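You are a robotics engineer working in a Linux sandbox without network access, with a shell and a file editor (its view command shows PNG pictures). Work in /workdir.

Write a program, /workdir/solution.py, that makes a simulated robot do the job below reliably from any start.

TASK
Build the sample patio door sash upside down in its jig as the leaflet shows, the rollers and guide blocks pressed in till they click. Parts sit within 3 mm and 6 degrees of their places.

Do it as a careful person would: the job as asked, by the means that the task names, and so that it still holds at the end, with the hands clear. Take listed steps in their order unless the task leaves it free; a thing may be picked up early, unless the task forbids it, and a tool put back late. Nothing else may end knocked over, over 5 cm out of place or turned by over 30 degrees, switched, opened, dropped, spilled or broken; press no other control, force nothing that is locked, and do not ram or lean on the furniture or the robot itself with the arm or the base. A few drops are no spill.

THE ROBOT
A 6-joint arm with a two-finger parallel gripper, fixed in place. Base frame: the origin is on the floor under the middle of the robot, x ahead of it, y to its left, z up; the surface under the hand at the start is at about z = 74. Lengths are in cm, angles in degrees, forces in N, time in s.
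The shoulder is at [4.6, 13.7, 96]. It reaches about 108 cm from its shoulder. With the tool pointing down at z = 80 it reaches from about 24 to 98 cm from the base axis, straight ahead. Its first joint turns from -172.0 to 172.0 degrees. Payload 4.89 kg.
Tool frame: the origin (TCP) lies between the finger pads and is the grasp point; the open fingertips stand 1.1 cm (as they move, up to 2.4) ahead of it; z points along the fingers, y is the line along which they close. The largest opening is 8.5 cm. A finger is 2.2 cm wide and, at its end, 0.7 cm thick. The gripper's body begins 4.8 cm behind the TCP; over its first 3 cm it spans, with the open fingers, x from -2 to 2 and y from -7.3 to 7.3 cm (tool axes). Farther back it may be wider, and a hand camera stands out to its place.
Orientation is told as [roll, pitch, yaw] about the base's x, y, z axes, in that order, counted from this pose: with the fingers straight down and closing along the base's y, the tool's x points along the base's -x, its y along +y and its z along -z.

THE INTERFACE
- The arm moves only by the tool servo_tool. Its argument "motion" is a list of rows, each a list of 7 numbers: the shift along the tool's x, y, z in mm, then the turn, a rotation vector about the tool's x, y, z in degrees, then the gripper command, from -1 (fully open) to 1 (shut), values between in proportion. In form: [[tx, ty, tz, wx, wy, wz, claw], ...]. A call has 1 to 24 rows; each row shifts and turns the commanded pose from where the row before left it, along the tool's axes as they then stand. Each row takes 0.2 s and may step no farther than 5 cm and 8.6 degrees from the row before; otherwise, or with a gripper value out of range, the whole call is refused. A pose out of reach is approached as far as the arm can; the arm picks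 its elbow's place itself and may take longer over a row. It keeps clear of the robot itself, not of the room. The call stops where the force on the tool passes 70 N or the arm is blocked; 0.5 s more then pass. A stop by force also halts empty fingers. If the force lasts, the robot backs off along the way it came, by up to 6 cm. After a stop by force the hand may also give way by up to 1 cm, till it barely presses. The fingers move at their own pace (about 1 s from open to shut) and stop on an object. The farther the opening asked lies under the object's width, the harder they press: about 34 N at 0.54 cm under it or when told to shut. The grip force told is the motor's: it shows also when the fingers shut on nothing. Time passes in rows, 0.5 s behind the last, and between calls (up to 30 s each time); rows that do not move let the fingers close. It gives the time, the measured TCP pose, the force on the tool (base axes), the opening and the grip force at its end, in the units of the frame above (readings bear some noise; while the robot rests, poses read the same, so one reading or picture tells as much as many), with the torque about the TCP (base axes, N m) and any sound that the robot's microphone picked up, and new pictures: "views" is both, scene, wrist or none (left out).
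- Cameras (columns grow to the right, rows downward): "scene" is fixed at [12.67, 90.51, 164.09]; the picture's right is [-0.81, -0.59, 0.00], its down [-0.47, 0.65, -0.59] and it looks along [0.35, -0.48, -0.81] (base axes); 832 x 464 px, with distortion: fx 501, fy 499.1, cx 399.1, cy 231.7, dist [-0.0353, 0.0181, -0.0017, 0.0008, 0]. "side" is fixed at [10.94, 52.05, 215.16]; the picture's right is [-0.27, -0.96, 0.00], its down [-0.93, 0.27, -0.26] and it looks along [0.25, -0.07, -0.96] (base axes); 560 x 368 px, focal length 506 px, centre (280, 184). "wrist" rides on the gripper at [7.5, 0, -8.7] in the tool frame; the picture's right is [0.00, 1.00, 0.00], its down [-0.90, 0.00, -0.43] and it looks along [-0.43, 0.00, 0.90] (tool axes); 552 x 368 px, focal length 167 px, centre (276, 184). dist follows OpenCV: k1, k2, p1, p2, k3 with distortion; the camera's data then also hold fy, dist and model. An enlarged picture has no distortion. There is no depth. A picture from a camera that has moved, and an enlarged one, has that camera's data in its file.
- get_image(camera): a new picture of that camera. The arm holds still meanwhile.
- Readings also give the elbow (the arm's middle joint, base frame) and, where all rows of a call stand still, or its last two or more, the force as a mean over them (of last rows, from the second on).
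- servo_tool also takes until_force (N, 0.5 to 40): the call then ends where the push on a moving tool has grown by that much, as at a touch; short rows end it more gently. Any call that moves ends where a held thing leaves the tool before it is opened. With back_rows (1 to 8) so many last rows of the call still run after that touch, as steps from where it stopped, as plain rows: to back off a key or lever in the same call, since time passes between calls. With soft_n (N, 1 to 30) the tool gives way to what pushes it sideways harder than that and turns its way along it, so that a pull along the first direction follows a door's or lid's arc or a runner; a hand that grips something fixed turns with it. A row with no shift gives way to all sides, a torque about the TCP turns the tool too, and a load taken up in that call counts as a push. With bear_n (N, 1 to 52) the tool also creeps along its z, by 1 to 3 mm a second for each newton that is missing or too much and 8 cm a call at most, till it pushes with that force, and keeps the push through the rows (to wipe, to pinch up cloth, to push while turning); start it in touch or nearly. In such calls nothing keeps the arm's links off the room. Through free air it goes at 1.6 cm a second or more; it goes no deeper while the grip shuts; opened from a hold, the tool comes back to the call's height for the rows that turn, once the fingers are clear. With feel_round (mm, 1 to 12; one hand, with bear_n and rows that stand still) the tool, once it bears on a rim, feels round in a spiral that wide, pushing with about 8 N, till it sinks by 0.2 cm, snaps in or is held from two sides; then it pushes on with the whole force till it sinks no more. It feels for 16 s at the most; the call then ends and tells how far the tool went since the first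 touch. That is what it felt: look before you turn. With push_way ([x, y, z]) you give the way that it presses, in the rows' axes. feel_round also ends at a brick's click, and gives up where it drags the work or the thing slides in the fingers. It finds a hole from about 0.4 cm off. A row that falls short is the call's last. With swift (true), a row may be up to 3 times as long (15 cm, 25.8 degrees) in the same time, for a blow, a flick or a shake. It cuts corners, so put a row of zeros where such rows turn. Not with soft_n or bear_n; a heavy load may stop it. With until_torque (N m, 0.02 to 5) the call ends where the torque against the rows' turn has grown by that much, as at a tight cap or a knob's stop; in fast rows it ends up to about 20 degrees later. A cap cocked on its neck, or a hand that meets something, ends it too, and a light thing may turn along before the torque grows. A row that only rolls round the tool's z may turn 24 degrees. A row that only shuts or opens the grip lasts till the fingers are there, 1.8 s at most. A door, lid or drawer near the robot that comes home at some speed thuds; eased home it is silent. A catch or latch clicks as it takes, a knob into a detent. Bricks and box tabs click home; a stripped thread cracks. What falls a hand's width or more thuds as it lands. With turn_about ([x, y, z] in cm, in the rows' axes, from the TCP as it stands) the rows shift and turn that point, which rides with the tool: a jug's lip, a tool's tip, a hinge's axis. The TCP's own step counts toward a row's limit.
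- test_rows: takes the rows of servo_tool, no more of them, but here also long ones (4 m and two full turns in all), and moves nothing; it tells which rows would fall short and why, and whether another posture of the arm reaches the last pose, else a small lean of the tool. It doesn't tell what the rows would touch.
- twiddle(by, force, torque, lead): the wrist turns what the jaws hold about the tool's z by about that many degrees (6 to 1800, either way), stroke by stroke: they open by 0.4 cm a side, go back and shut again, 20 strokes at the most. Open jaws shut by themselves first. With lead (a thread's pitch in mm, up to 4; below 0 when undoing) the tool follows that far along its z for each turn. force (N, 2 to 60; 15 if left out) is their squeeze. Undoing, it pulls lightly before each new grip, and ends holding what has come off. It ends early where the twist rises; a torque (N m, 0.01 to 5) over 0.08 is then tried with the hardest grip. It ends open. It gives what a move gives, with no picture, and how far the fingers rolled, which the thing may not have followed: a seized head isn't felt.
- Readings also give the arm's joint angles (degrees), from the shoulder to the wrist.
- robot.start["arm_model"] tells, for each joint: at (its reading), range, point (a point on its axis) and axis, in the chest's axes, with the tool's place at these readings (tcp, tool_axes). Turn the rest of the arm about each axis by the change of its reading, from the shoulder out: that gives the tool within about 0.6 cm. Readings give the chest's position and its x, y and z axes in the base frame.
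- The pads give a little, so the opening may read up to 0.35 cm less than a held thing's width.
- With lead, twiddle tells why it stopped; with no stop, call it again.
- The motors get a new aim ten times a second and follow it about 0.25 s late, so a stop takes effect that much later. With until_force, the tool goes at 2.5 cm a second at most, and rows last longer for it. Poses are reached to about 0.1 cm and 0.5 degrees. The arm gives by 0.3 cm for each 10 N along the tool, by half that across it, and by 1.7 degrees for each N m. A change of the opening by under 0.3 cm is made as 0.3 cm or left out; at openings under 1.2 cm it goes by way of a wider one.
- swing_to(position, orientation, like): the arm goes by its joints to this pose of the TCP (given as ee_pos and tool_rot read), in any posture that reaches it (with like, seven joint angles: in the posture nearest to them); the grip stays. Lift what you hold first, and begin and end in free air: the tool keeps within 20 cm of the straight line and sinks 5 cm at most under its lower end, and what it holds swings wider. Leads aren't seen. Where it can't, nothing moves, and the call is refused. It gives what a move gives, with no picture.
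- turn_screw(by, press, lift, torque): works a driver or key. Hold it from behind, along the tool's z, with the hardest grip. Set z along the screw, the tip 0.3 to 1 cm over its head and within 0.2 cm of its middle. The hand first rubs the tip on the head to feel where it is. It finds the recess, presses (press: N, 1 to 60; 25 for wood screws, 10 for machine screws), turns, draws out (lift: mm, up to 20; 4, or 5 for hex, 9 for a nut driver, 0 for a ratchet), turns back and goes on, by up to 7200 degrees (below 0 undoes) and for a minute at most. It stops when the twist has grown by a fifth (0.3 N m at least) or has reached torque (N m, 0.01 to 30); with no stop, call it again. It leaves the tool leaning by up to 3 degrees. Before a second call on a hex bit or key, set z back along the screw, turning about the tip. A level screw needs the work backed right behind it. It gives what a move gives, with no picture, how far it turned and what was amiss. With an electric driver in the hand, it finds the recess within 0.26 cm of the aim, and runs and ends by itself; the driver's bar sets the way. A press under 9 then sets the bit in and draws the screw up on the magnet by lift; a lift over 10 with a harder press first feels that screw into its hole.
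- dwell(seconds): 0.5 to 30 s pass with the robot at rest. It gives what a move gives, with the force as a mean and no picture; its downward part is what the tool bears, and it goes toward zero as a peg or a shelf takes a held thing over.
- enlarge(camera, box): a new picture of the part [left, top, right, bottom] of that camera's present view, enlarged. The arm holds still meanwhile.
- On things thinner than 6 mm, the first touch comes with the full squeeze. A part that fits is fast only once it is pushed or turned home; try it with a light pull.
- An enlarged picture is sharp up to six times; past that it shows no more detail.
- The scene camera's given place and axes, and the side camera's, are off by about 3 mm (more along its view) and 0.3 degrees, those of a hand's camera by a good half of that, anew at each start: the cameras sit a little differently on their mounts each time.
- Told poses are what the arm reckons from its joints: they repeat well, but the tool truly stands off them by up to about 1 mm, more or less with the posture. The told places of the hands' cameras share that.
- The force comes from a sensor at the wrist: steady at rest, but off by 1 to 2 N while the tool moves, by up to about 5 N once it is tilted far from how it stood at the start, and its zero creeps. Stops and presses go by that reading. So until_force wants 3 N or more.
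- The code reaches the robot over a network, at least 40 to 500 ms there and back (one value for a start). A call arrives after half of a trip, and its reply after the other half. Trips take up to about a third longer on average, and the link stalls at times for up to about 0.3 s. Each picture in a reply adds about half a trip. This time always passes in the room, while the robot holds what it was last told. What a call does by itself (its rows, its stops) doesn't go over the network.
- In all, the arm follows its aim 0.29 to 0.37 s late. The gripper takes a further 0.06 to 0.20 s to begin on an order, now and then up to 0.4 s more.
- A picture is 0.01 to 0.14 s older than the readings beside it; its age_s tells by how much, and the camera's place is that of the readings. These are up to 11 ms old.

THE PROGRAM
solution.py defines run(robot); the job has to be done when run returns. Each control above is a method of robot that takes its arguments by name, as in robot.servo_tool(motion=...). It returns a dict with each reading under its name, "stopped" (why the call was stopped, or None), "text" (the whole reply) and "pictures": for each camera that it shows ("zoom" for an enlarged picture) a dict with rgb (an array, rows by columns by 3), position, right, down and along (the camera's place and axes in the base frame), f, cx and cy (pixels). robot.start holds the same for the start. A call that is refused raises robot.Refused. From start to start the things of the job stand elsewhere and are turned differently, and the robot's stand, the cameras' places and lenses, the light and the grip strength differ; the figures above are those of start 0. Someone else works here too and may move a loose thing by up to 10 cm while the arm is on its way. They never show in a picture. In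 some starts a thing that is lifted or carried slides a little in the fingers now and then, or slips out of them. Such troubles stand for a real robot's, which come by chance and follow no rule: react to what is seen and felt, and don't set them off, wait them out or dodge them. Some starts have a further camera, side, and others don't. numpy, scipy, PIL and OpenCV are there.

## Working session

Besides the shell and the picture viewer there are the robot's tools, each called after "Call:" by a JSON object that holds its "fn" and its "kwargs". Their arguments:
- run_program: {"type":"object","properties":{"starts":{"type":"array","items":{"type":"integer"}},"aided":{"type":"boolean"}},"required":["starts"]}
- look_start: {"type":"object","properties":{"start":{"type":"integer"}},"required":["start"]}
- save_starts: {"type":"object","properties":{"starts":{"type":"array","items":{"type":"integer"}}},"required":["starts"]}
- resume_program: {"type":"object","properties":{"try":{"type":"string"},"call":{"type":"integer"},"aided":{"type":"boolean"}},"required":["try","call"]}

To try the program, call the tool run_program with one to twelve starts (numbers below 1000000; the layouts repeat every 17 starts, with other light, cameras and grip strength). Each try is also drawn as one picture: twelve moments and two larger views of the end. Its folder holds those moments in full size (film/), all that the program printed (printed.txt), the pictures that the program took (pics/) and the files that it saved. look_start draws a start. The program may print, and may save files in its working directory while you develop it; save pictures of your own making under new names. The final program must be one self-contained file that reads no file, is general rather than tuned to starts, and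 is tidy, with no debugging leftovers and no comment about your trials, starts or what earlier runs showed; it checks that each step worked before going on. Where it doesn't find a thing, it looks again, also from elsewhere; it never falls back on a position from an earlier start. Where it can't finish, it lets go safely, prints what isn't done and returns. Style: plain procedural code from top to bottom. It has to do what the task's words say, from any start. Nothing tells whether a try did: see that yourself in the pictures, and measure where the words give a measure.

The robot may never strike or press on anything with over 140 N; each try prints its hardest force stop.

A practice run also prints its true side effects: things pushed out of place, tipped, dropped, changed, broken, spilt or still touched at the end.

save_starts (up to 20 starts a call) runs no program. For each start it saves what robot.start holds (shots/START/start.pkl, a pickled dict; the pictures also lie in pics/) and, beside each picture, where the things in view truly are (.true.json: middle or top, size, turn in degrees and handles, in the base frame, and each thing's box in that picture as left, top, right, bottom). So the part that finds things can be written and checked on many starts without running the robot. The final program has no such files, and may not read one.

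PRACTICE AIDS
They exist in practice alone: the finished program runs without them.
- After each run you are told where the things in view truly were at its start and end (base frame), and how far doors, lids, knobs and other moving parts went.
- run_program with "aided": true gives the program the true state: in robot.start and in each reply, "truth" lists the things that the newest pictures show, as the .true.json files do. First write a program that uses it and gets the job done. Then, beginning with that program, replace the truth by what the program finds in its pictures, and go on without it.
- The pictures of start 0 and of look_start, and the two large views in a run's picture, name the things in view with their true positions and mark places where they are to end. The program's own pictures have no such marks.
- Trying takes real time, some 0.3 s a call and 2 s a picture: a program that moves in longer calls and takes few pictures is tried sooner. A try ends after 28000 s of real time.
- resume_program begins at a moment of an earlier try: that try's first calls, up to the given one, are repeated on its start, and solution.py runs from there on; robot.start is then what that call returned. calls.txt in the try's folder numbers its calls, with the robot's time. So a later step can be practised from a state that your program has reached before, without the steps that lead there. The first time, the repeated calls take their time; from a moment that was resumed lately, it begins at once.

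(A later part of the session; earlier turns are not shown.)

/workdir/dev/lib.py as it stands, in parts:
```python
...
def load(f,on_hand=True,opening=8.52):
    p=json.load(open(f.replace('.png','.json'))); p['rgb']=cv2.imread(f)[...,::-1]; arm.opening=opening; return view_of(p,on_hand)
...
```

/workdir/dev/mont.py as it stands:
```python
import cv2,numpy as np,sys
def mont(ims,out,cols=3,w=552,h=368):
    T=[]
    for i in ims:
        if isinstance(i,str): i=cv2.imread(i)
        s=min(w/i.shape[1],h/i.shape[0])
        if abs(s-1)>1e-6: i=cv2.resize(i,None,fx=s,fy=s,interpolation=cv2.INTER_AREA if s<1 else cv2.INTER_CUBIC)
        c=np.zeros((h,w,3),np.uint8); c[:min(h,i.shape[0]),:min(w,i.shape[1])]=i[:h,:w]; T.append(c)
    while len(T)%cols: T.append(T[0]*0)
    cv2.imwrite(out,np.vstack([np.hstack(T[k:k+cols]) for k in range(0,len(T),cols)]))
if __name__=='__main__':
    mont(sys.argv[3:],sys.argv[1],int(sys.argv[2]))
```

Call:
{"fn": "run_program", "kwargs": {"starts": [0,1,2,3,4,5,6,7,8,9], "aided": true}}

```text
start 0: the program ran to its end; ended at 370 s after 179 calls; force stops 0; side effects: none; picture: runs/043_start0/film.png
truly, at the start (base frame, cm): head rail middle [46.0, 69.7, 75.6], turned -92.0 degrees; corner peg middle [51.1, 71.7, 76.5], turned 2.0 degrees; corner peg middle [50.3, 53.8, 76.5], turned 32.0 degrees; corner peg middle [41.0, 56.9, 76.5], turned -129.0 degrees; corner peg middle [64.7, 80.7, 76.5], turned 114.0 degrees; sash stile middle [62.5, 19.0, 80.0], turned -43.0 degrees; sash stile middle [67.4, 34.1, 80.0], turned 73.0 degrees; acrylic pane middle [57.2, 67.4, 81.5], turned -90.0 degrees; roller rail middle [43.3, 39.2, 76.2], turned -97.0 degrees; dust seal middle [43.3, 3.6, 75.2], turned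 -63.0 degrees; sash roller middle [48.5, 21.9, 74.7], turned -135.0 degrees; guide block middle [64.1, 24.6, 75.1], turned 112.0 degrees; sash roller middle [78.2, 35.8, 74.7], turned -90.0 degrees; guide block middle [49.2, 15.1, 75.1], turned 136.0 degrees; oil bottle middle [67.0, -4.3, 78.9], turned -90.0 degrees; track brush middle [63.7, -10.3, 78.3], turned -90.0 degrees
truly, at the end (base frame, cm): head rail middle [58.5, 42.5, 76.4], turned -90.0 degrees; corner peg middle [53.9, 80.9, 76.5], turned -159.0 degrees; corner peg middle [58.6, 52.4, 77.9], turned 0.0 degrees; corner peg middle [58.5, 32.6, 77.9], turned 180.0 degrees; corner peg middle [64.7, 80.7, 76.5], turned 114.0 degrees; sash stile middle [58.6, 52.4, 84.0], turned -90.0 degrees; sash stile middle [58.5, 32.6, 84.0], turned 90.0 degrees; acrylic pane middle [47.1, 67.2, 74.3], turned -94.0 degrees; roller rail middle [43.3, 39.2, 76.2], turned -97.0 degrees; dust seal middle [43.3, 3.6, 75.2], turned -63.0 degrees; sash roller middle [48.5, 21.9, 74.7], turned -135.0 degrees; guide block middle [64.1, 24.6, 75.1], turned 112.0 degrees; sash roller middle [76.6, 26.5, 74.7], turned -91.0 degrees; guide block middle [49.2, 15.1, 75.1], turned 136.0 degrees
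Not done: pane, first upper peg, second upper peg, roller rail, first roller, second roller, first guide block, second guide block, dust seal

start 1: the program ran to its end; ended at 334 s after 171 calls; force stops 0; side effects: none; picture: runs/043_start1/film.png
truly, at the start (base frame, cm): head rail middle [50.6, 76.7, 75.6], turned 83.0 degrees; corner peg middle [45.0, 73.8, 76.5], turned -115.0 degrees; corner peg middle [57.5, 78.8, 76.5], turned 100.0 degrees; corner peg middle [45.3, 49.3, 76.5], turned -143.0 degrees; corner peg middle [53.1, 40.8, 76.5], turned 173.0 degrees; sash stile middle [50.4, 47.7, 80.0], turned 116.0 degrees; sash stile middle [70.0, 20.8, 80.0], turned 102.0 degrees; acrylic pane middle [64.1, 74.6, 81.5], turned -94.0 degrees; roller rail middle [44.1, 34.3, 76.2], turned -95.0 degrees; dust seal middle [78.2, 17.5, 75.2], turned -78.0 degrees; sash roller middle [49.4, 16.3, 74.7], turned 65.0 degrees; guide block middle [73.5, 36.6, 75.1], turned 131.0 degrees; sash roller middle [57.1, 17.3, 74.7], turned -7.0 degrees; guide block middle [58.2, 26.1, 75.1], turned 56.0 degrees
truly, at the end (base frame, cm): head rail middle [58.5, 47.5, 76.4], turned -90.0 degrees; corner peg middle [58.5, 57.5, 77.9], turned -90.0 degrees; corner peg middle [57.5, 78.8, 76.5], turned 100.0 degrees; corner peg middle [45.3, 49.3, 76.5], turned -143.0 degrees; sash stile middle [58.4, 37.7, 84.0], turned 90.0 degrees; sash stile middle [58.6, 57.5, 84.0], turned -90.0 degrees; acrylic pane middle [46.1, 72.1, 74.3], turned -91.0 degrees; roller rail middle [44.1, 34.3, 76.2], turned -95.0 degrees; dust seal middle [78.2, 17.5, 75.2], turned -78.0 degrees; sash roller middle [49.4, 16.3, 74.7], turned 65.0 degrees; guide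 block middle [73.5, 36.6, 75.1], turned 131.0 degrees; sash roller middle [57.1, 17.3, 74.7], turned -7.0 degrees; guide block middle [58.2, 26.1, 75.1], turned 56.0 degrees
Not done: pane, first upper peg, second upper peg, roller rail, first roller, second roller, first guide block, second guide block, dust seal

start 2: the program ran to its end; ended at 342 s after 184 calls; force stops 0; side effects: none; picture: runs/043_start2/film.png
truly, at the start (base frame, cm): head rail middle [49.1, 61.5, 75.6], turned -95.0 degrees; corner peg middle [55.2, 72.3, 76.5], turned 9.0 degrees; corner peg middle [54.3, 58.7, 76.5], turned 31.0 degrees; corner peg middle [63.0, 56.3, 76.5], turned 113.0 degrees; corner peg middle [72.2, 71.6, 76.5], turned -40.0 degrees; sash stile middle [53.8, 13.1, 80.0], turned -12.0 degrees; sash stile middle [71.7, 31.4, 80.0], turned -172.0 degrees; acrylic pane middle [70.4, 60.0, 81.5], turned -80.0 degrees; roller rail middle [51.9, 32.7, 76.2], turned -81.0 degrees; dust seal middle [59.1, -5.5, 75.2], turned -7.0 degrees; sash roller middle [79.4, 5.3, 74.7], turned 124.0 degrees; guide block middle [59.1, 3.0, 75.1], turned -162.0 degrees; sash roller middle [72.8, 25.7, 74.7], turned 7.0 degrees; guide block middle [74.1, 16.1, 75.1], turned -135.0 degrees
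truly, at the end (base frame, cm): head rail middle [63.5, 32.5, 76.4], turned -90.0 degrees; corner peg middle [63.5, 42.4, 77.9], turned 0.0 degrees; corner peg middle [63.5, 22.7, 77.9], turned 0.0 degrees; corner peg middle [64.3, 51.5, 74.8], turned -82.0 degrees; corner peg middle [73.9, 73.6, 74.8], turned -35.0 degrees; sash stile middle [63.5, 42.5, 84.0], turned -90.0 degrees; sash stile middle [63.5, 22.7, 84.0], turned 90.0 degrees; acrylic pane middle [65.8, 62.6, 76.6], turned 4.0 degrees; roller rail middle [51.9, 32.7, 76.2], turned -81.0 degrees; dust seal middle [59.1, -5.5, 75.2], turned -7.0 degrees; sash roller middle [79.4, 5.3, 74.7], turned 124.0 degrees; guide block middle [59.1, 3.0, 75.1], turned -162.0 degrees; sash roller middle [72.8, 25.7, 74.7], turned 7.0 degrees; guide block middle [74.1, 16.1, 75.1], turned -135.0 degrees; leaflet middle [82.9, 52.5, 88.7], turned -90.0 degrees; pane holder middle [70.8, 60.0, 75.5], turned -80.0 degrees
Not done: pane, first upper peg, second upper peg, roller rail, first roller, second roller, first guide block, second guide block, dust seal

start 3: the program ran to its end; ended at 301 s after 166 calls; force stops 0; side effects: none; picture: runs/043_start3/film.png
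truly, at the start (base frame, cm): head rail middle [58.8, 56.7, 75.6], turned 114.0 degrees; corner peg middle [70.7, 63.6, 76.5], turned -122.0 degrees; corner peg middle [71.5, 55.5, 76.5], turned 103.0 degrees; corner peg middle [83.6, 52.6, 76.5], turned -9.0 degrees; corner peg middle [53.5, 39.1, 76.5], turned -105.0 degrees; sash stile middle [68.5, 8.3, 80.0], turned 175.0 degrees; sash stile middle [69.9, 14.2, 80.0], turned -145.0 degrees; acrylic pane middle [78.6, 62.2, 81.5], turned -89.0 degrees; roller rail middle [60.2, 30.4, 76.2], turned -81.0 degrees; dust seal middle [91.7, 24.9, 75.2], turned -89.0 degrees; sash roller middle [68.9, -2.2, 74.7], turned -1.0 degrees; guide block middle [68.0, 21.8, 75.1], turned -170.0 degrees; sash roller middle [81.0, 12.1, 74.7], turned -113.0 degrees; guide block middle [59.9, 16.0, 75.1], turned -91.0 degrees
truly, at the end (base frame, cm): head rail middle [73.5, 32.5, 76.4], turned 90.0 degrees; corner peg middle [70.7, 63.6, 76.5], turned -122.0 degrees; corner peg middle [73.6, 42.5, 77.9], turned 90.0 degrees; corner peg middle [83.6, 52.6, 76.5], turned -9.0 degrees; corner peg middle [73.5, 22.6, 77.9], turned 180.0 degrees; sash stile middle [73.5, 22.7, 84.0], turned 90.0 degrees; sash stile middle [73.6, 42.4, 84.0], turned -90.0 degrees; acrylic pane middle [60.7, 56.6, 74.3], turned -87.0 degrees; roller rail middle [60.2, 30.4, 76.2], turned -81.0 degrees; dust seal middle [91.7, 24.9, 75.2], turned -89.0 degrees; sash roller middle [68.9, -2.2, 74.7], turned -1.0 degrees; guide block middle [68.0, 21.8, 75.1], turned -170.0 degrees; sash roller middle [81.0, 12.1, 74.7], turned -113.0 degrees; guide block middle [59.9, 16.0, 75.1], turned -91.0 degrees
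Not done: pane, first upper peg, second upper peg, roller rail, first roller, second roller, first guide block, second guide block, dust seal

start 4: the program ran to its end; ended at 325 s after 174 calls; force stops 0; side effects: ss key3 on the floor; picture: runs/043_start4/film.png
truly, at the start (base frame, cm): head rail middle [49.0, 65.0, 75.6], turned -90.0 degrees; corner peg middle [54.5, 54.0, 76.5], turned 97.0 degrees; corner peg middle [49.1, 44.4, 76.5], turned 99.0 degrees; corner peg middle [54.3, 49.4, 76.5], turned 150.0 degrees; corner peg middle [53.1, 66.3, 76.5], turned -58.0 degrees; sash stile middle [54.5, 0.2, 80.0], turned -97.0 degrees; sash stile middle [62.5, 11.9, 80.0], turned 66.0 degrees; acrylic pane middle [67.5, 68.9, 81.5], turned -92.0 degrees; roller rail middle [52.2, 30.0, 76.2], turned -77.0 degrees; dust seal middle [76.3, 19.9, 75.2], turned -165.0 degrees; sash roller middle [64.5, 19.1, 74.7], turned -144.0 degrees; guide block middle [53.6, 11.9, 75.1], turned -152.0 degrees; sash roller middle [47.6, 12.6, 74.7], turned 57.0 degrees; guide block middle [80.9, 25.0, 75.1], turned -139.0 degrees
truly, at the end (base frame, cm): head rail middle [63.5, 37.5, 76.4], turned -90.0 degrees; corner peg middle [63.6, 47.4, 77.9], turned 90.0 degrees; corner peg middle [63.5, 27.6, 77.9], turned 90.0 degrees; corner peg middle [54.3, 49.4, 76.5], turned 150.0 degrees; corner peg middle [49.8, 110.0, 0.8], turned 30.0 degrees; sash stile middle [63.6, 47.4, 84.0], turned -90.0 degrees; sash stile middle [63.5, 27.6, 84.0], turned 90.0 degrees; acrylic pane middle [55.8, 66.9, 74.3], turned -87.0 degrees; roller rail middle [52.2, 30.0, 76.2], turned -77.0 degrees; dust seal middle [76.3, 19.9, 75.2], turned -165.0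 degrees; sash roller middle [64.5, 19.1, 74.7], turned -144.0 degrees; guide block middle [53.6, 11.9, 75.1], turned -152.0 degrees; sash roller middle [47.6, 12.6, 74.7], turned 57.0 degrees; guide block middle [80.9, 25.0, 75.1], turned -139.0 degrees; leaflet middle [81.9, 53.6, 88.7], turned -95.0 degrees; pane holder middle [67.9, 68.8, 75.5], turned -92.0 degrees
Not done: pane, first upper peg, second upper peg, roller rail, first roller, second roller, first guide block, second guide block, dust seal

start 5: the program ran to its end; ended at 330 s after 175 calls; force stops 0; side effects: ss pane on the floor; picture: runs/043_start5/film.png
truly, at the start (base frame, cm): head rail middle [61.8, 73.2, 75.6], turned -101.0 degrees; corner peg middle [55.6, 82.4, 76.5], turned 109.0 degrees; corner peg middle [81.6, 46.6, 76.5], turned -62.0 degrees; corner peg middle [65.9, 47.5, 76.5], turned 75.0 degrees; corner peg middle [69.6, 73.7, 76.5], turned 47.0 degrees; sash stile middle [89.2, 27.3, 80.0], turned 130.0 degrees; sash stile middle [77.2, 28.8, 80.0], turned 128.0 degrees; acrylic pane middle [78.9, 72.7, 81.5], turned -115.0 degrees; roller rail middle [60.5, 44.8, 76.2], turned -96.0 degrees; dust seal middle [81.9, 39.3, 75.2], turned -156.0 degrees; sash roller middle [68.0, 13.0, 74.7], turned 34.0 degrees; guide block middle [66.2, 21.8, 75.1], turned -43.0 degrees; sash roller middle [59.3, 26.2, 74.7], turned 113.0 degrees; guide block middle [73.8, 20.9, 75.1], turned 26.0 degrees
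truly, at the end (base frame, cm): head rail middle [73.5, 47.4, 76.4], turned -90.0 degrees; corner peg middle [55.6, 82.4, 76.5], turned 109.0 degrees; corner peg middle [73.5, 37.5, 77.9], turned -90.0 degrees; corner peg middle [73.6, 57.3, 77.9], turned 0.0 degrees; corner peg middle [69.6, 73.7, 76.5], turned 47.0 degrees; sash stile middle [73.6, 57.3, 84.0], turned -90.0 degrees; sash stile middle [73.5, 37.6, 84.0], turned 90.0 degrees; acrylic pane middle [33.3, 83.4, 0.3], turned -89.0 degrees; roller rail middle [60.5, 44.8, 76.2], turned -96.0 degrees; dust seal middle [81.9, 39.3, 75.2], turned -156.0 degrees; sash roller middle [68.0, 13.0, 74.7], turned 34.0 degrees; guide block middle [66.2, 21.8, 75.1], turned -43.0 degrees; sash roller middle [59.3, 26.2, 74.7], turned 113.0 degrees; guide block middle [73.8, 20.9, 75.1], turned 26.0 degrees; leaflet middle [93.2, 66.9, 88.7], turned -89.0 degrees; pane holder middle [79.1, 72.6, 75.5], turned -115.0 degrees
Not done: pane, first upper peg, second upper peg, roller rail, first roller, second roller, first guide block, second guide block, dust seal

start 6: the program ran to its end; ended at 326 s after 181 calls; force stops 0; side effects: none; picture: runs/043_start6/film.png
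truly, at the start (base frame, cm): head rail middle [47.5, 74.9, 75.6], turned -84.0 degrees; corner peg middle [47.2, 60.1, 76.5], turned -117.0 degrees; corner peg middle [40.4, 77.6, 76.5], turned -114.0 degrees; corner peg middle [64.5, 59.1, 76.5], turned -169.0 degrees; corner peg middle [41.0, 42.3, 76.5], turned -74.0 degrees; sash stile middle [46.9, 9.2, 80.0], turned -61.0 degrees; sash stile middle [51.9, 31.1, 80.0], turned -68.0 degrees; acrylic pane middle [56.5, 67.0, 81.5], turned -70.0 degrees; roller rail middle [40.7, 58.0, 76.2], turned 83.0 degrees; dust seal middle [63.8, 9.3, 75.2], turned -57.0 degrees; sash roller middle [56.3, 19.6, 74.7], turned 113.0 degrees; guide block middle [65.9, 26.6, 75.1], turned -149.0 degrees; sash roller middle [69.3, 19.8, 74.7], turned -93.0 degrees; guide block middle [72.5, 34.4, 75.1], turned -122.0 degrees
truly, at the end (base frame, cm): head rail middle [58.6, 42.5, 76.5], turned -90.0 degrees; corner peg middle [58.7, 52.4, 78.0], turned 0.0 degrees; corner peg middle [58.7, 32.5, 78.0], turned -90.0 degrees; corner peg middle [64.5, 59.1, 76.5], turned -169.0 degrees; corner peg middle [41.0, 42.3, 76.5], turned -74.0 degrees; sash stile middle [59.6, 52.4, 84.1], turned -90.0 degrees; sash stile middle [59.2, 32.6, 84.1], turned 90.0 degrees; acrylic pane middle [57.5, 45.8, 83.1], turned -170.0 degrees; roller rail middle [40.7, 58.0, 76.2], turned 83.0 degrees; dust seal middle [63.8, 9.3, 75.2], turned -57.0 degrees; sash roller middle [56.3, 19.6, 74.7], turned 113.0 degrees; guide block middle [65.9, 26.6, 75.1], turned -149.0 degrees; sash roller middle [69.3, 19.8, 74.7], turned -93.0 degrees; guide block middle [72.5, 34.4, 75.1], turned -122.0 degrees; leaflet middle [76.0, 62.3, 88.7], turned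 -93.0 degrees; pane holder middle [56.8, 67.1, 75.5], turned -70.0 degrees
Not done: pane, first upper peg, second upper peg, roller rail, first roller, second roller, first guide block, second guide block, dust seal

start 7: the program ran to its end; ended at 317 s after 167 calls; force stops 0; side effects: none; picture: runs/043_start7/film.png
truly, at the start (base frame, cm): head rail middle [50.1, 59.4, 75.6], turned -87.0 degrees; corner peg middle [55.9, 55.6, 76.5], turned -33.0 degrees; corner peg middle [55.6, 64.6, 76.5], turned 164.0 degrees; corner peg middle [55.6, 38.6, 76.5], turned -144.0 degrees; corner peg middle [54.3, 43.8, 76.5], turned 27.0 degrees; sash stile middle [48.3, 21.2, 80.0], turned 82.0 degrees; sash stile middle [47.8, 4.9, 80.0], turned 86.0 degrees; acrylic pane middle [68.7, 60.0, 81.5], turned -90.0 degrees; roller rail middle [54.2, 21.8, 76.2], turned -86.0 degrees; dust seal middle [67.1, -4.7, 75.2], turned 165.0 degrees; sash roller middle [47.5, 14.9, 74.7], turned -167.0 degrees; guide block middle [76.5, 17.8, 75.1], turned 139.0 degrees; sash roller middle [70.0, 7.9, 74.7], turned 115.0 degrees; guide block middle [72.0, 15.9, 75.1], turned 159.0 degrees; oil bottle middle [72.0, -14.3, 78.9], turned -90.0 degrees; track brush middle [68.7, -20.3, 78.3], turned -90.0 degrees
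truly, at the end (base frame, cm): head rail middle [63.5, 32.6, 76.4], turned -90.0 degrees; corner peg middle [55.9, 55.6, 76.5], turned -33.0 degrees; corner peg middle [55.6, 64.6, 76.5], turned 164.0 degrees; corner peg middle [63.5, 22.7, 77.9], turned 180.0 degrees; corner peg middle [63.6, 42.5, 77.9], turned 0.0 degrees; sash stile middle [63.5, 22.7, 84.0], turned 90.0 degrees; sash stile middle [63.6, 42.5, 84.0], turned -90.0 degrees; acrylic pane middle [59.4, 42.8, 81.5], turned -90.0 degrees; roller rail middle [54.2, 21.8, 76.2], turned -86.0 degrees; dust seal middle [67.1, -4.7, 75.2], turned 165.0 degrees; sash roller middle [47.5, 14.9, 74.7], turned -167.0 degrees; guide block middle [76.5, 17.8, 75.1], turned 139.0 degrees; sash roller middle [70.0, 7.9, 74.7], turned 115.0 degrees; guide block middle [72.0, 15.9, 75.1], turned 159.0 degrees; leaflet middle [81.7, 53.0, 88.7], turned -94.0 degrees; pane holder middle [69.0, 60.0, 75.5], turned -90.0 degrees
Not done: pane, first upper peg, second upper peg, roller rail, first roller, second roller, first guide block, second guide block, dust seal

start 8: the program ran to its end; ended at 373 s after 176 calls; force stops 0; side effects: none; picture: runs/043_start8/film.png
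truly, at the start (base frame, cm): head rail middle [64.2, 58.8, 75.6], turned -91.0 degrees; corner peg middle [68.6, 72.0, 76.5], turned -116.0 degrees; corner peg middle [56.0, 59.4, 76.5], turned -29.0 degrees; corner peg middle [81.2, 48.8, 76.5], turned -17.0 degrees; corner peg middle [77.3, 73.8, 76.5], turned 136.0 degrees; sash stile middle [86.1, 25.0, 80.0], turned 151.0 degrees; sash stile middle [74.9, 9.8, 80.0], turned -147.0 degrees; acrylic pane middle [75.8, 62.3, 81.5], turned -99.0 degrees; roller rail middle [62.5, 34.3, 76.2], turned -103.0 degrees; dust seal middle [57.9, 19.3, 75.2], turned -143.0 degrees; sash roller middle [84.7, 3.1, 74.7], turned 137.0 degrees; guide block middle [87.4, 13.0, 75.1], turned 103.0 degrees; sash roller middle [80.6, 17.7, 74.7], turned 109.0 degrees; guide block middle [57.0, 13.6, 75.1], turned -40.0 degrees
truly, at the end (base frame, cm): head rail middle [73.5, 37.5, 76.4], turned -90.0 degrees; corner peg middle [68.6, 72.0, 76.5], turned -116.0 degrees; corner peg middle [73.5, 47.4, 77.9], turned -90.0 degrees; corner peg middle [73.4, 27.6, 77.9], turned 0.0 degrees; corner peg middle [77.3, 73.8, 76.5], turned 136.0 degrees; sash stile middle [73.5, 47.4, 84.0], turned -90.0 degrees; sash stile middle [73.4, 27.7, 84.0], turned 90.0 degrees; acrylic pane middle [79.0, 58.6, 76.7], turned -94.0 degrees; roller rail middle [62.5, 34.3, 76.2], turned -103.0 degrees; dust seal middle [57.9, 19.3, 75.2], turned -143.0 degrees; sash roller middle [84.7, 3.1, 74.7], turned 137.0 degrees; guide block middle [87.4, 13.0, 75.1], turned 103.0 degrees; sash roller middle [80.6, 17.7, 74.7], turned 109.0 degrees; guide block middle [57.0, 13.6, 75.1], turned -40.0 degrees; leaflet middle [92.1, 58.7, 88.7], turned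 -91.0 degrees; pane holder middle [76.0, 62.3, 75.5], turned -99.0 degrees
Not done: pane, first upper peg, second upper peg, roller rail, first roller, second roller, first guide block, second guide block, dust seal

start 9: the program ran to its end; ended at 363 s after 184 calls; force stops 0; side effects: none; picture: runs/043_start9/film.png
truly, at the start (base frame, cm): head rail middle [48.4, 43.7, 75.6], turned 90.0 degrees; corner peg middle [58.8, 60.5, 76.5], turned -52.0 degrees; corner peg middle [55.2, 70.6, 76.5], turned 152.0 degrees; corner peg middle [49.4, 74.2, 76.5], turned 155.0 degrees; corner peg middle [54.2, 63.8, 76.5], turned 54.0 degrees; sash stile middle [69.4, 22.1, 80.0], turned -55.0 degrees; sash stile middle [66.3, 10.9, 80.0], turned -177.0 degrees; acrylic pane middle [66.0, 64.1, 81.5], turned -97.0 degrees; roller rail middle [53.6, 40.2, 76.2], turned -88.0 degrees; dust seal middle [76.6, 8.0, 75.2], turned -166.0 degrees; sash roller middle [56.0, 18.3, 74.7], turned -135.0 degrees; guide block middle [74.1, 14.4, 75.1], turned 106.0 degrees; sash roller middle [78.1, 26.3, 74.7], turned -130.0 degrees; guide block middle [53.7, 11.2, 75.1], turned 37.0 degrees; oil bottle middle [72.0, -9.3, 78.9], turned -90.0 degrees; track brush middle [68.7, -15.3, 78.3], turned -90.0 degrees
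truly, at the end (base frame, cm): head rail middle [63.5, 37.6, 76.4], turned 90.0 degrees; corner peg middle [53.9, 53.3, 74.8], turned -107.0 degrees; corner peg middle [55.2, 70.6, 76.5], turned 152.0 degrees; corner peg middle [63.5, 27.7, 77.9], turned 90.0 degrees; corner peg middle [63.5, 47.5, 77.9], turned -2.0 degrees; sash stile middle [63.6, 47.5, 84.0], turned -94.0 degrees; sash stile middle [63.5, 27.8, 84.0], turned 90.0 degrees; acrylic pane middle [56.0, 55.9, 77.3], turned -100.0 degrees; roller rail middle [53.6, 40.2, 76.2], turned -88.0 degrees; dust seal middle [76.6, 8.0, 75.2], turned -166.0 degrees; sash roller middle [56.0, 18.3, 74.7], turned -135.0 degrees; guide block middle [74.1, 14.4, 75.1], turned 106.0 degrees; sash roller middle [78.1, 26.3, 74.7], turned -130.0 degrees; guide block middle [53.7, 11.2, 75.1], turned 37.0 degrees; leaflet middle [81.7, 55.8, 88.7], turned -92.0 degrees; oil bottle middle [72.0, -9.3, 78.9], turned -90.0 degrees
Not done: pane, first upper peg, second upper peg, roller rail, first roller, second roller, first guide block, second guide block, dust seal
```

```bash
cd /workdir && for i in 0 1 2 3 4 5 6 7 8 9; do echo "== $i"; grep -E 'DROP|FOUND|survey: missing|DUMP.*found' runs/043_start$i/o.txt | tail -4 | sed -e 's/  */ /g' | cut -c1-220; done; cat dev/t13.py; cat dev/lib.py; cat dev/hooks.py; cat dev/m_res.py dev/m_one.py; cat dev/pic.py
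```

```text
== 0
[28] DROP pane [56.5 66.01 86.66] [-2.5 -0.1 90.1]
[31] survey: missing [] []
[31] FOUND [('[47.3 67.27 74.29] [90. 0. 86.5]', 'ERR [ 0.2 0.07 -0.01] yaw 86.5/-94.0 tilt 90.0/90')]
[31] DUMP 178 found
== 1
[27] DROP pane [52.91 71.74 94.8 ] [-1.4 0.2 87.6]
[30] survey: missing [] []
[30] FOUND [('[46.1 71.99 74.3 ] [90. 0. 88.8]', 'ERR [-0. -0.11 -0. ] yaw 88.8/-91.0 tilt 90.0/90')]
[30] DUMP 170 found
== 2
[26] DROP pane [ 59.14 48.45 100.82] [ 0. 0. 90.2]
[38] survey: missing [] []
[38] FOUND [('[65.82 62.67 76.45] [ -92.1 14.6 -176.3]', 'ERR [ 0.02 0.07 -0.15] yaw -176.3/4.0 tilt 88.0/88')]
[38] DUMP 183 found
== 3
[27] DROP pane [67.89 56.7 95.64] [-1.6 0.1 90.6]
[30] survey: missing [] []
[30] FOUND [('[60.76 56.65 74.24] [90. 0. 92.5]', 'ERR [ 0.06 0.05 -0.06] yaw 92.5/-87.0 tilt 90.0/90')]
[30] DUMP 165 found
== 4
[26] DROP pane [66.76 67.8 85.47] [-2.6 0.2 88. ]
[33] survey: missing ['corner peg'] []
[33] FOUND [('[55.8 67.03 74.31] [90. 0. 92.6]', 'ERR [0. 0.13 0.01] yaw 92.6/-87.0 tilt 90.0/90')]
[33] DUMP 173 found
== 5
[25] DROP pane [68.56 71.32 97.91] [-2.5 0. 65.1]
[31] survey: missing ['pane'] []
[32] FOUND []
[32] DUMP 174 found
== 6
[27] DROP pane [ 52.49 66.51 100.2 ] [-0. -0. 90.]
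[39] survey: missing ['pane'] [('stile', 'ERR [-0.71 -0.04 -0.11] yaw 89.7/90.0 tilt 0.0/4'), ('stile', 'ERR [-1.11 0.04 -0.11] yaw -90.2/-90.0 tilt 0.0/9')]
[40] FOUND []
[40] DUMP 180 found
== 7
[28] DROP pane [ 59.26 45.74 100.92] [-0. -0. 90.]
[34] survey: missing ['pane'] []
[35] FOUND []
[35] DUMP 166 found
== 8
[27] DROP pane [ 68.15 58.94 100.45] [ 0. 0. 89.8]
[35] survey: missing [] []
[35] FOUND [('[78.99 58.64 76.64] [-110.2 1.4 -94.4]', 'ERR [-0.01 0.04 -0.06] yaw -94.4/-94.0 tilt 69.8/110')]
[35] DUMP 175 found
== 9
[28] DROP pane [ 61.97 51.08 100.01] [-0. -0. 89.5]
[41] survey: missing ['corner peg'] []
[41] FOUND [('[56.09 55.97 77.31] [-93.9 18.3 80. ]', 'ERR [0.09 0.07 0.01] yaw 80.0/-100.0 tilt 86.3/94')]
[41] DUMP 183 found
# planner coverage: random resting poses near the sash
exec(open('/workdir/dev/lib.py').read())
import multiprocessing as mp, re, time
def dumps(tag):
    out=[]
    for d in sorted(glob.glob('/workdir/runs/03[58]_start*')):
        m=re.search(r'DUMP (\d+) '+tag,open(d+'/o.txt').read())
        if m: out.append(d+'/s_%03d.pkl'%int(m[1]))
    return out
def case(a):
    name,seed=a; rng=np.random.default_rng(seed)
    i=[s.name for s in STEPS].index(name); step=STEPS[i]; kind=step.kind
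    D=dumps(STEPS[i-1].name+' built'); path=D[seed%len(D)]; restore(path)
    thing=[t for t in world.things if t.kind is kind and not t.built][0]
    arm.aim=frame(world.jig.pose[:3,3]+[-15,0,30])@POINTING_DOWN
    ways=[w for w in FACES_UP if not on_wheel(kind,w) and (np.abs(w[:3,:3])@kind.half)[:2].min()/(np.abs(w[:3,:3])@kind.half)[2]>0.35]
    while True:
        p=world.jig.pose[:3,3]+[rng.uniform(-16,16),rng.uniform(-26,26),0]
        yaw=rng.uniform(0,360) if kind.half[0]<3 else 90+rng.normal(0,25)
        pose=standing(kind,ways[rng.integers(len(ways))],frame(p,(0,0,yaw)))
        if clearance((pose@kind.boxes)[None],obstacles(thing))[0]>0.02: break
    thing.pose=pose; thing.shifts=0
    for t in loose_parts():
        if t.kind is kind and t is not thing: t.built=True
    t0=time.process_time()
    try: pl=plan_for(step); r='%s %.1f'%('other' if pl.thing is not thing else 'final' if pl.goal.final else 'rest',pl.cost)
    except Trouble as e: r='NONE'
    return name,seed,r,show(frame(-world.jig.pose[:3,3])@pose),round(time.process_time()-t0,1),path[14:-10]
if __name__=='__main__':
    names=sys.argv[2:]; n=int(sys.argv[1])
    with mp.Pool(os.cpu_count()) as P: R=P.map(case,[(k,s) for k in names for s in range(n)],1)
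    for k in names:
        r=[x for x in R if x[0]==k]; print(k,collections.Counter(x[2].split()[0] for x in r),'max cpu',max(x[4] for x in r))
        for x in r:
            if x[2]=='NONE' or float(x[2].split()[1])>24: print('   ',*x[1:])
import sys,glob,pickle,json,os
sys.path.insert(0,'/workdir/dev')
for _f in sorted(glob.glob('/workdir/src/*.py'))+['/workdir/dev/hooks.py']: exec(compile(open(_f).read(),_f,'exec'))
def note(*a): print(*[('%.2f' % v if isinstance(v, float) else v) for v in a])
from mont import mont
arm.opening=8.52; arm.mount_error=np.eye(4); world.scene_error=np.eye(4); arm.shoulder=np.array([6,0,96.]); arm.load=None; world.top=74.
def load(f,on_hand=True,opening=8.52):
    p=json.load(open(f.replace('.png','.json'))); p['rgb']=cv2.imread(f)[...,::-1]; arm.opening=opening; return view_of(p,on_hand)
def start(s): return pickle.load(open(f'/workdir/shots/{s}/start.pkl','rb'))
def truth(s): return json.load(open(f'/workdir/shots/{s%17}/pics/000_scene.true.json'))['things']
def bgr(i): return np.ascontiguousarray(np.nan_to_num(i).clip(0,255).astype('u1')[...,::-1])
def zooms(d): return [load(f) for f in sorted(glob.glob(d+'/pics/*zoom.png')) if abs(json.load(open(f.replace('.png','.json')))['position'][2]-74)<62]
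def drawbox(im,v,B,col=(0,0,255),k=1):
    C=np.array(list(itertools.product((-1,1),repeat=3)),float); uv=(project(v,apply(B,C))+.5)*k-.5
    for i in range(8):
        for j in range(i):
            if np.abs(C[i]-C[j]).sum()==2: cv2.line(im,tuple((uv[i]*16).astype(int)),tuple((uv[j]*16).astype(int)),col,1,cv2.LINE_AA,4)
def draw(v,items,k=2,crop=None,gain=1):
    im=cv2.resize(bgr(255*(v.image/255)**(1/gain)),None,fx=k,fy=k,interpolation=cv2.INTER_CUBIC); P=[]
    for s,T in items:
        m=edge_profiles(v,camera_of(v),s,T,.1,[])
        if not m: continue
        for p,a in zip(m.pixels,m.across):
            t=a[::-1]*[1,-1]*1.2; P.append(p)
            cv2.line(im,*[tuple(np.round(((q+.5)*k-.5)*16).astype(int)) for q in (p-t,p+t)],(0,0,255),1,cv2.LINE_AA,4)
    if crop and P:
        lo=np.maximum((np.min(P,0)-crop)*k,0).astype(int); hi=((np.max(P,0)+crop)*k).astype(int); im=im[lo[1]:hi[1],lo[0]:hi[0]]
    return im
world.things=[]
STARTS=(17,1,2,3,5,6,9,11,12,13,32)
NAMES={'head rail':HEAD_RAIL,'corner peg':PEG,'sash stile':STILE,'acrylic pane':PANE,'roller rail':ROLLER_RAIL,'dust seal':SEAL,'sash roller':ROLLER,'guide block':GUIDE}
def true_things(s):
    out=[]
    for t in truth(s):
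        if t['name'] in NAMES:
            k=NAMES[t['name']]; out.append(Record(kind=k,built=False,pose=frame(t['centre'],(0,0,t['yaw']))@(turned(x=90) if k is ROLLER else turned())))
    return out
KINDS={k.name:k for k in (HEAD_RAIL,ROLLER_RAIL,PEG,STILE,PANE,ROLLER,GUIDE,SEAL,JIG,HOLDER,LEAFLET)}
def load_world(s):
    w=pickle.load(open(glob.glob(f'/workdir/runs/01[67]_start{s}/w.pkl')[0],'rb'))
    world.things=[Record(kind=KINDS[n],pose=p,shifts=0,built=n=='jig',quality=q,merit=m) for n,p,q,m in w['things']]
    world.bench=w['bench']; world.top=w['top']; arm.mount_error=w['mount']; arm.aim=w['aim']; arm.load=None; arm.opening=8.52
    world.jig=[t for t in world.things if t.kind is JIG][0]; world.jig.place=np.eye(4); world.built={'jig':world.jig}
    world.keep_out=keep_out_around(world.bench)
def fake_build(step,thing=None):
    thing=thing or [t for t in world.things if t.kind is step.kind and not t.built][0]
    thing.pose=goal_of(step); thing.place=step.place; thing.built=True; world.built[step.name]=thing
def all_grips():
    for kind,_ in STOCK[2:]: kind.grips=grips_of(kind)


import time as _time, warnings; warnings.filterwarnings("ignore", "Gimbal")
np.set_printoptions(precision=2, suppress=True, linewidth=200)
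_log = Record(f=None, t0=_time.process_time())
def note(*a):
    if _log.f is None: _log.f = open('o.txt', 'w', buffering=1)
    print('[%.0f]' % (_time.process_time() - _log.t0), *[('%.2f' % v if isinstance(v, float) else v) for v in a], file=_log.f)
def brief(r):
    ex = [l for l in r['text'].split('\n') if l.split(':')[0] not in ('time','ee_pos','tool_rot','ft_force','torque','gripper_width','gripper_force','joint angles','elbow','chest position','chest axes','mean force',"joints allow a turn about the tool's z of") and not l.startswith('stopped')]
    return 't%s %s %s F%s w%s %s %s' % (r['time'], r['ee_pos'], r['tool_rot'], r['ft_force'], r['gripper_width'], (r['stopped'] or '')[:90], ' '.join(ex) + (' KEYS %s' % [(k, r[k]) for k in r if k not in ('text','pictures','truth') and 'snap' in str(r[k])] if 'snap' in r['text'] else ''))
def show(T):
    return '%s %s' % (np.round(T[:3, 3], 2), np.round(Rotation.from_matrix(T[:3, :3]).as_euler('xyz', degrees=True), 1))
def keep(name, obj):
    import pickle; pickle.dump(obj, open(name + '.pkl', 'wb'))
_TN={'head rail':'head rail','corner peg':'corner peg','stile':'sash stile','pane':'acrylic pane','roller rail':'roller rail','dust seal':'dust seal','roller':'sash roller','guide block':'guide block','pane holder':'pane holder'}
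def versus(thing, pose):
    c = [t for t in (getattr(world, 'truth', None) or []) if t['name'] == _TN.get(thing.kind.name)]
    if not c: return ''
    t = min(c, key=lambda t: norm(t['centre'] - pose[:3, 3]))
    return 'ERR %s yaw %.1f/%s tilt %.1f/%s' % (np.round(pose[:3, 3] - t['centre'], 2), np.degrees(np.arctan2(pose[1, 0], pose[0, 0])), t['yaw'], np.degrees(np.arccos(min(1, abs(pose[2, 2])))), t['tilt'])
class Counted:
    def __init__(s, r, n=0): s.r = r; s.n = n; s.start = r.start; s.Refused = r.Refused
    def __getattr__(s, k):
        f = getattr(s.r, k)
        def g(**a):
            s.n += 1; out = f(**a)
            if isinstance(out, dict) and out.get('truth'): world.truth = out['truth']
            return out
        return g
def _kinds(): return {k.name: k for k in (HEAD_RAIL, ROLLER_RAIL, PEG, STILE, PANE, ROLLER, GUIDE, SEAL, JIG, HOLDER, LEAFLET)}
def dump(tag):
    import pickle
    K = {id(k): n for n, k in _kinds().items()}; K.update({id(s): i for i, s in enumerate(STEPS)})
    class P(pickle.Pickler):
        def persistent_id(s, o):
            if isinstance(o, Record) and id(o) in K: return K[id(o)]
            if isinstance(o, np.ndarray) and o.size > 50000: return 'z' + ' '.join(map(str, o.shape))
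    P(open('s_%03d.pkl' % robot.n, 'wb')).dump((vars(arm), vars(world), robot.n)); note('DUMP', robot.n, tag)
def restore(path):
    import pickle
    class U(pickle.Unpickler):
        def persistent_load(s, n): return STEPS[n] if isinstance(n, int) else np.zeros((368, 552, 3), 'f4') if n == 'none' else np.zeros(list(map(int, n[1:].split())), 'f4') if n[0] == 'z' else _kinds()[n]
    a, w, n = U(open(path, 'rb')).load(); vars(arm).update(a); vars(world).update(w)
    for kind, _ in STOCK[2:]: kind.grips = grips_of(kind)
    world.leaflet = [t for t in world.things if t.kind is LEAFLET][0]; vars(world).setdefault('failed_grips', []); vars(arm).setdefault('down', np.array([0,0,1.]))
    return n
def off(t):
    c = [u for u in (getattr(world, 'truth', None) or []) if u['name'] == _TN.get(t.kind.name)]
    return c and t.kind is not HOLDER and 0.4 < min(norm(u['centre'] - t.pose[:3, 3]) for u in c) < 6
def resume(the_robot, path):
    global robot
    robot = Counted(the_robot, restore(path))
def run(the_robot):
    import glob, pickle
    here = np.array(the_robot.start['ee_pos'])
    for path in RESUME:
        resume(the_robot, path)
        if norm(arm.aim[:3, 3] - here) < 0.5: break
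    else: raise SystemExit('no dump fits')
    if not hasattr(world, 'whole_view'):
        world.whole_view = view_of(robot.get_image(camera='scene')['pictures']['scene'], False)
    try:
        body()
    except (Trouble, robot.Refused) as trouble:
        print('Stopped:', trouble)
    stand_down()
    print('left', [step.name for step in STEPS if step.name not in world.built])
RESUME=['/workdir/runs/038_start79/s_224.pkl','/workdir/runs/038_start77/s_393.pkl','/workdir/runs/038_start79/s_128.pkl']
def body():
    n=len(world.built)
    global steps_left
    old=steps_left
    steps_left=lambda: old() if len(world.built)==n else []
    build()
# usage: pic.py run pattern [max]: the wrist zoom pictures taken just before log lines that match
import sys,re,glob,os,json,cv2,numpy as np
d,pat=sys.argv[1:3]; mx=int(sys.argv[3]) if len(sys.argv)>3 else 4
fs=sorted(glob.glob(d+'/pics/*zoom.json'),key=lambda f:int(os.path.basename(f).split('_')[0])); J=[json.load(open(f)) for f in fs]
from scipy.spatial.transform import Rotation as R
last=None; out=[]; k0=0
for l in open(d+'/o.txt'):
    m=re.search(r' t([\d.]+) \[(.*?)\] \[(.*?)\]',l)
    if m: last=m
    if re.search(pat,l) and len(out)<mx:
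        p=np.array(eval(last[2])); Rm=R.from_euler('xyz',eval(last[3]),degrees=True).as_matrix()@np.diag([-1,1,-1]); c=p+Rm@[7.5,0,-8.75]
        k=next((k for k in range(k0,len(J)) if np.linalg.norm(J[k]['position']-c)<0.2),None)
        if k is None: continue
        k0=k+1; im=cv2.imread(fs[k][:-4]+'png'); im=(255*(im/255)**.7).astype('u1'); print(fs[k],l[:150].strip()); out.append(cv2.resize(im,(480,320),interpolation=cv2.INTER_AREA))
while len(out)%3: out.append(0*out[0])
cv2.imwrite(sys.argv[4] if len(sys.argv)>4 else '/tmp/a.png',np.vstack([np.hstack(out[i:i+3]) for i in range(0,len(out),3)]))
```

```bash
cd /workdir && cat > /tmp/b.py <<'EOF'
exec(open('/workdir/dev/lib.py').read())
import pickle
class U(pickle.Unpickler):
    def persistent_load(s,n): return None
for d in sorted(glob.glob('/workdir/runs/04[123]_start*')):
    f=sorted(glob.glob(d+'/s_*.pkl'))[0]
    a,w,n=U(open(f,'rb')).load()
    print(d[14:], np.round((w['bench']-w['jig'].pose)[:2,3],1), round(np.degrees(np.arctan2(w['bench'][1,0],w['bench'][0,0]))),end=' | ')
EOF
python3 /tmp/b.py
```

```text
041_start81 [2.5 0.6] 0 | 041_start82 [1.6 0.4] 0 | 041_start83 [1.6 0.4] 0 | 041_start84 [2.6 0.3] 0 | 041_start85 [ 2.4 -1.7] 0 | 041_start86 [2.5 0.4] 0 | 041_start87 [3.6 0.5] 0 | 041_start88 [ 3.5 -0.6] 0 | 041_start89 [ 3.6 -0.5] 0 | 041_start90 [2.5 0.4] 0 | 041_start91 [ 3.5 -0.5] 0 | 041_start92 [3.5 0.5] 0 | 042_start100 [ 2.6 -0.5] 0 | 042_start101 [2.4 0.4] 0 | 042_start102 [2.6 0.5] 0 | 042_start103 [ 2.4 -1.5] 0 | 042_start104 [3.5 0.5] 0 | 042_start93 [2.5 1.4] 0 | 042_start94 [1.5 0.4] 0 | 042_start95 [1.6 0.4] 0 | 042_start96 [2.6 0.5] 0 | 042_start97 [2.5 0.5] 0 | 042_start98 [ 3.5 -0.6] 0 | 042_start99 [3.5 0.5] 0 | 043_start0 [3.4 0.4] 0 | 043_start1 [ 2.5 -0.4] 0 | 043_start2 [ 2.5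 -0.6] 0 | 043_start3 [2.5 0.4] 0 | 043_start4 [3.5 0.4] 0 | 043_start5 [2.5 1.4] 0 | 043_start6 [ 2.5 -0.5] 0 | 043_start7 [ 3.6 -0.6] 0 | 043_start8 [ 3.6 -1.6] 0 | 043_start9 [ 2.5 -0.6] 0 | 
```

View /workdir/runs/043_start3/film.png

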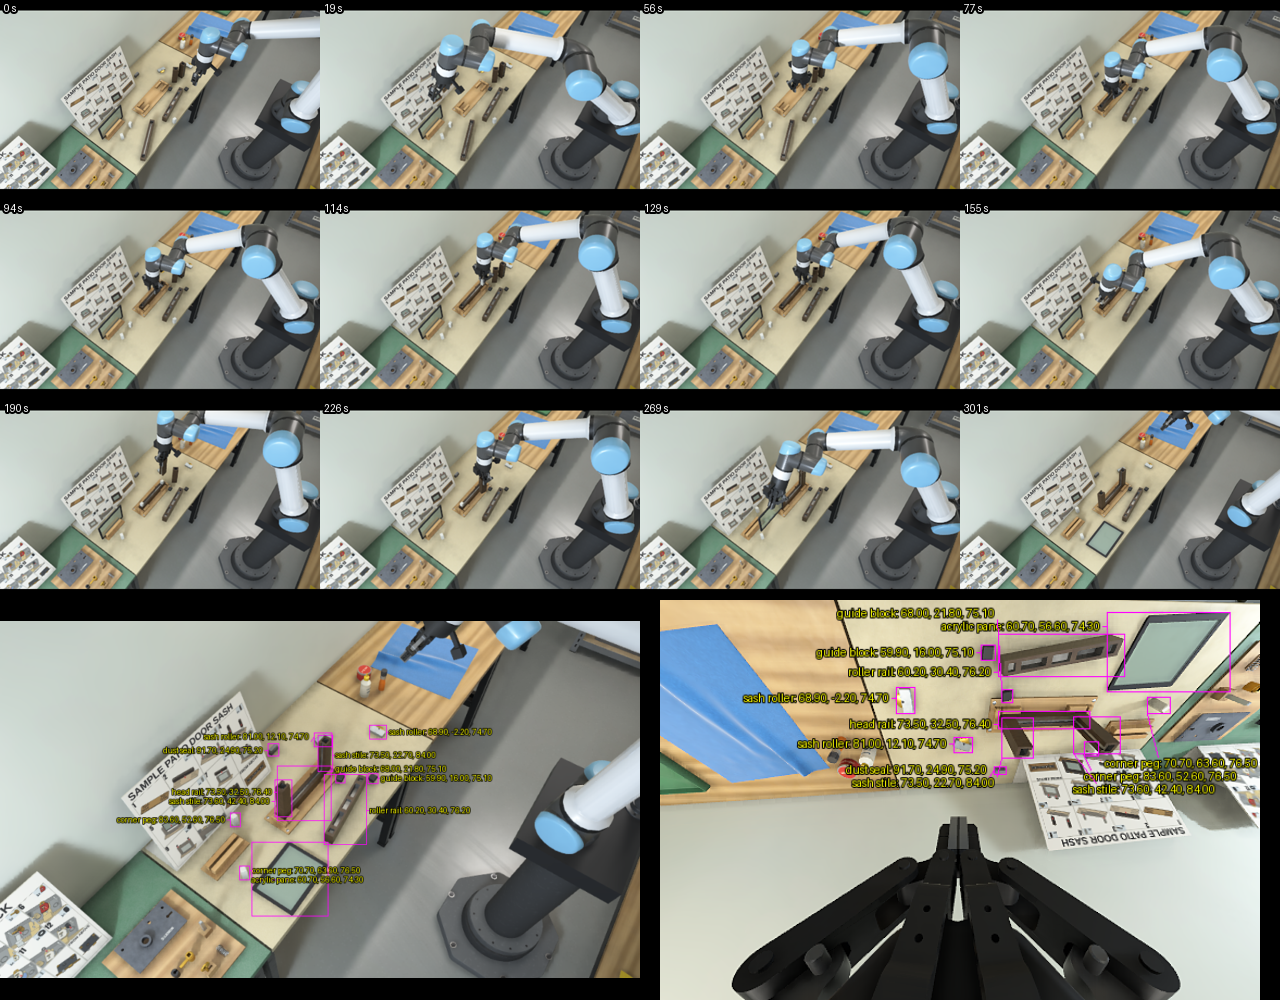

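```bash
cd /workdir && for i in 7 6; do sed -n '/DROP/,$p' runs/043_start$i/o.txt | grep -v servo | sed -e 's/  */ /g' | cut -c1-230 | head -16; done; python3 - <<'EOF'
import cv2,numpy as np,glob
o=[]
for i in (7,6,2,8,9):
    im=cv2.imread(f'/workdir/runs/043_start{i}/film.png'); o.append(cv2.resize(im[640:940,40:480],None,fx=1.1,fy=1.1))
o.append(0*o[0]); cv2.imwrite('/tmp/a.png',np.vstack([np.hstack(o[:3]),np.hstack(o[3:])]))
EOF
```

```text
[28] DROP pane [ 59.26 45.74 100.92] [-0. -0. 90.]
[28] TROUBLE the pane slipped out of the fingers
[28] DUMP 145 trouble
[29] refit corner peg 0.58 ERR [ 0.04 0.04 -0.04] yaw 58.4/-33.0 tilt 0.0/0
[31] cand pane [69.23 59.3 81.46] [ 2. 1.4 89.7] 0.25 0.05 1
[32] locate pane 8 [61.36 34.92 82.45] [ 86.5 75.5 176.5] cover 0.05 q 0.34 876 merit 0.02 ERR [ 1.96 -7.88 0.95] yaw 176.5/-90.0 tilt 89.1/0
[33] locate pane 8 [62.21 33.26 81.33] [-150.3 -1.1 -89.8] cover -0.02 q 0.31 613 merit 0.00 ERR [ 2.81 -9.54 -0.17] yaw -89.8/-90.0 tilt 29.7/0
[34] locate pane 8 [91.1 43.52 88.19] [ 178.1 -45.3 -159.7] cover -0.02 q 0.08 4 merit 0.00 ERR [31.7 0.72 6.69] yaw -159.7/-90.0 tilt 45.3/0
[34] survey: missing ['pane'] []
[35] in place? pane [ 0. -0.11 0.8 ] [-0.08 0.31 -0.8 ] 0.35 291 ERR [ 4.13 -10.26 3.16] yaw 89.1/-90.0 tilt 0.3/0
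[35] FOUND []
[35] DUMP 166 found
[27] DROP pane [ 52.49 66.51 100.2 ] [-0. -0. 90.]
[27] TROUBLE the pane slipped out of the fingers
[27] DUMP 149 trouble
[30] cand pane [57.21 66.31 81.49] [ 1.8 2.7 109.8] 0.28 0.06 1
[32] locate pane 8 [57.51 45.79 83.15] [ 89.5 -72.2 11. ] cover 0.33 q 0.62 1057 merit 0.00 ERR [ 0.01 -0.01 0.05] yaw 11.0/-170.0 tilt 89.8/90
[33] locate pane 8 [57.68 45.34 83.07] [102.9 -71.9 -0.2] cover 0.19 q 0.48 1014 merit 0.09 ERR [ 0.18 -0.46 -0.03] yaw -0.2/-170.0 tilt 86.0/90
[34] locate pane 8 [58.67 56.58 84.31] [-160.2 -74. -96.9] cover -0.03 q 0.36 814 merit 0.00 ERR [ 1.17 10.78 1.21] yaw -96.9/-170.0 tilt 74.9/90
[36] locate pane 5 [57.5 45.81 83.11] [ 89.4 -72.3 10.9] cover 0.35 q 0.65 997 merit 0.00 ERR [0. 0.01 0.01] yaw 10.9/-170.0 tilt 89.8/90
[37] locate pane 8 [57.51 45.79 83.15] [ 89.5 -72.2 11. ] cover 0.33 q 0.62 1057 merit 0.00 ERR [ 0.01 -0.01 0.05] yaw 11.0/-170.0 tilt 89.8/90
[38] locate pane 8 [57.68 45.34 83.07] [102.9 -71.9 -0.2] cover 0.19 q 0.48 1014 merit 0.09 ERR [ 0.18 -0.46 -0.03] yaw -0.2/-170.0 tilt 86.0/90
[39] locate pane 8 [58.67 56.58 84.31] [-160.2 -74. -96.9] cover -0.03 q 0.36 814 merit 0.00 ERR [ 1.17 10.78 1.21] yaw -96.9/-170.0 tilt 74.9/90
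[39] survey: missing ['pane'] [('stile', 'ERR [-0.71 -0.04 -0.11] yaw 89.7/90.0 tilt 0.0/4'), ('stile', 'ERR [-1.11 0.04 -0.11] yaw -90.2/-90.0 tilt 0.0/9')]
[40] in place? pane [0.03 0.01 0.48] [0.2 0.01 0.26] 0.29 280 ERR [ 1.02 -3.29 1.27] yaw 90.3/-170.0 tilt 0.2/90
[40] FOUND []
[40] DUMP 180 found
```

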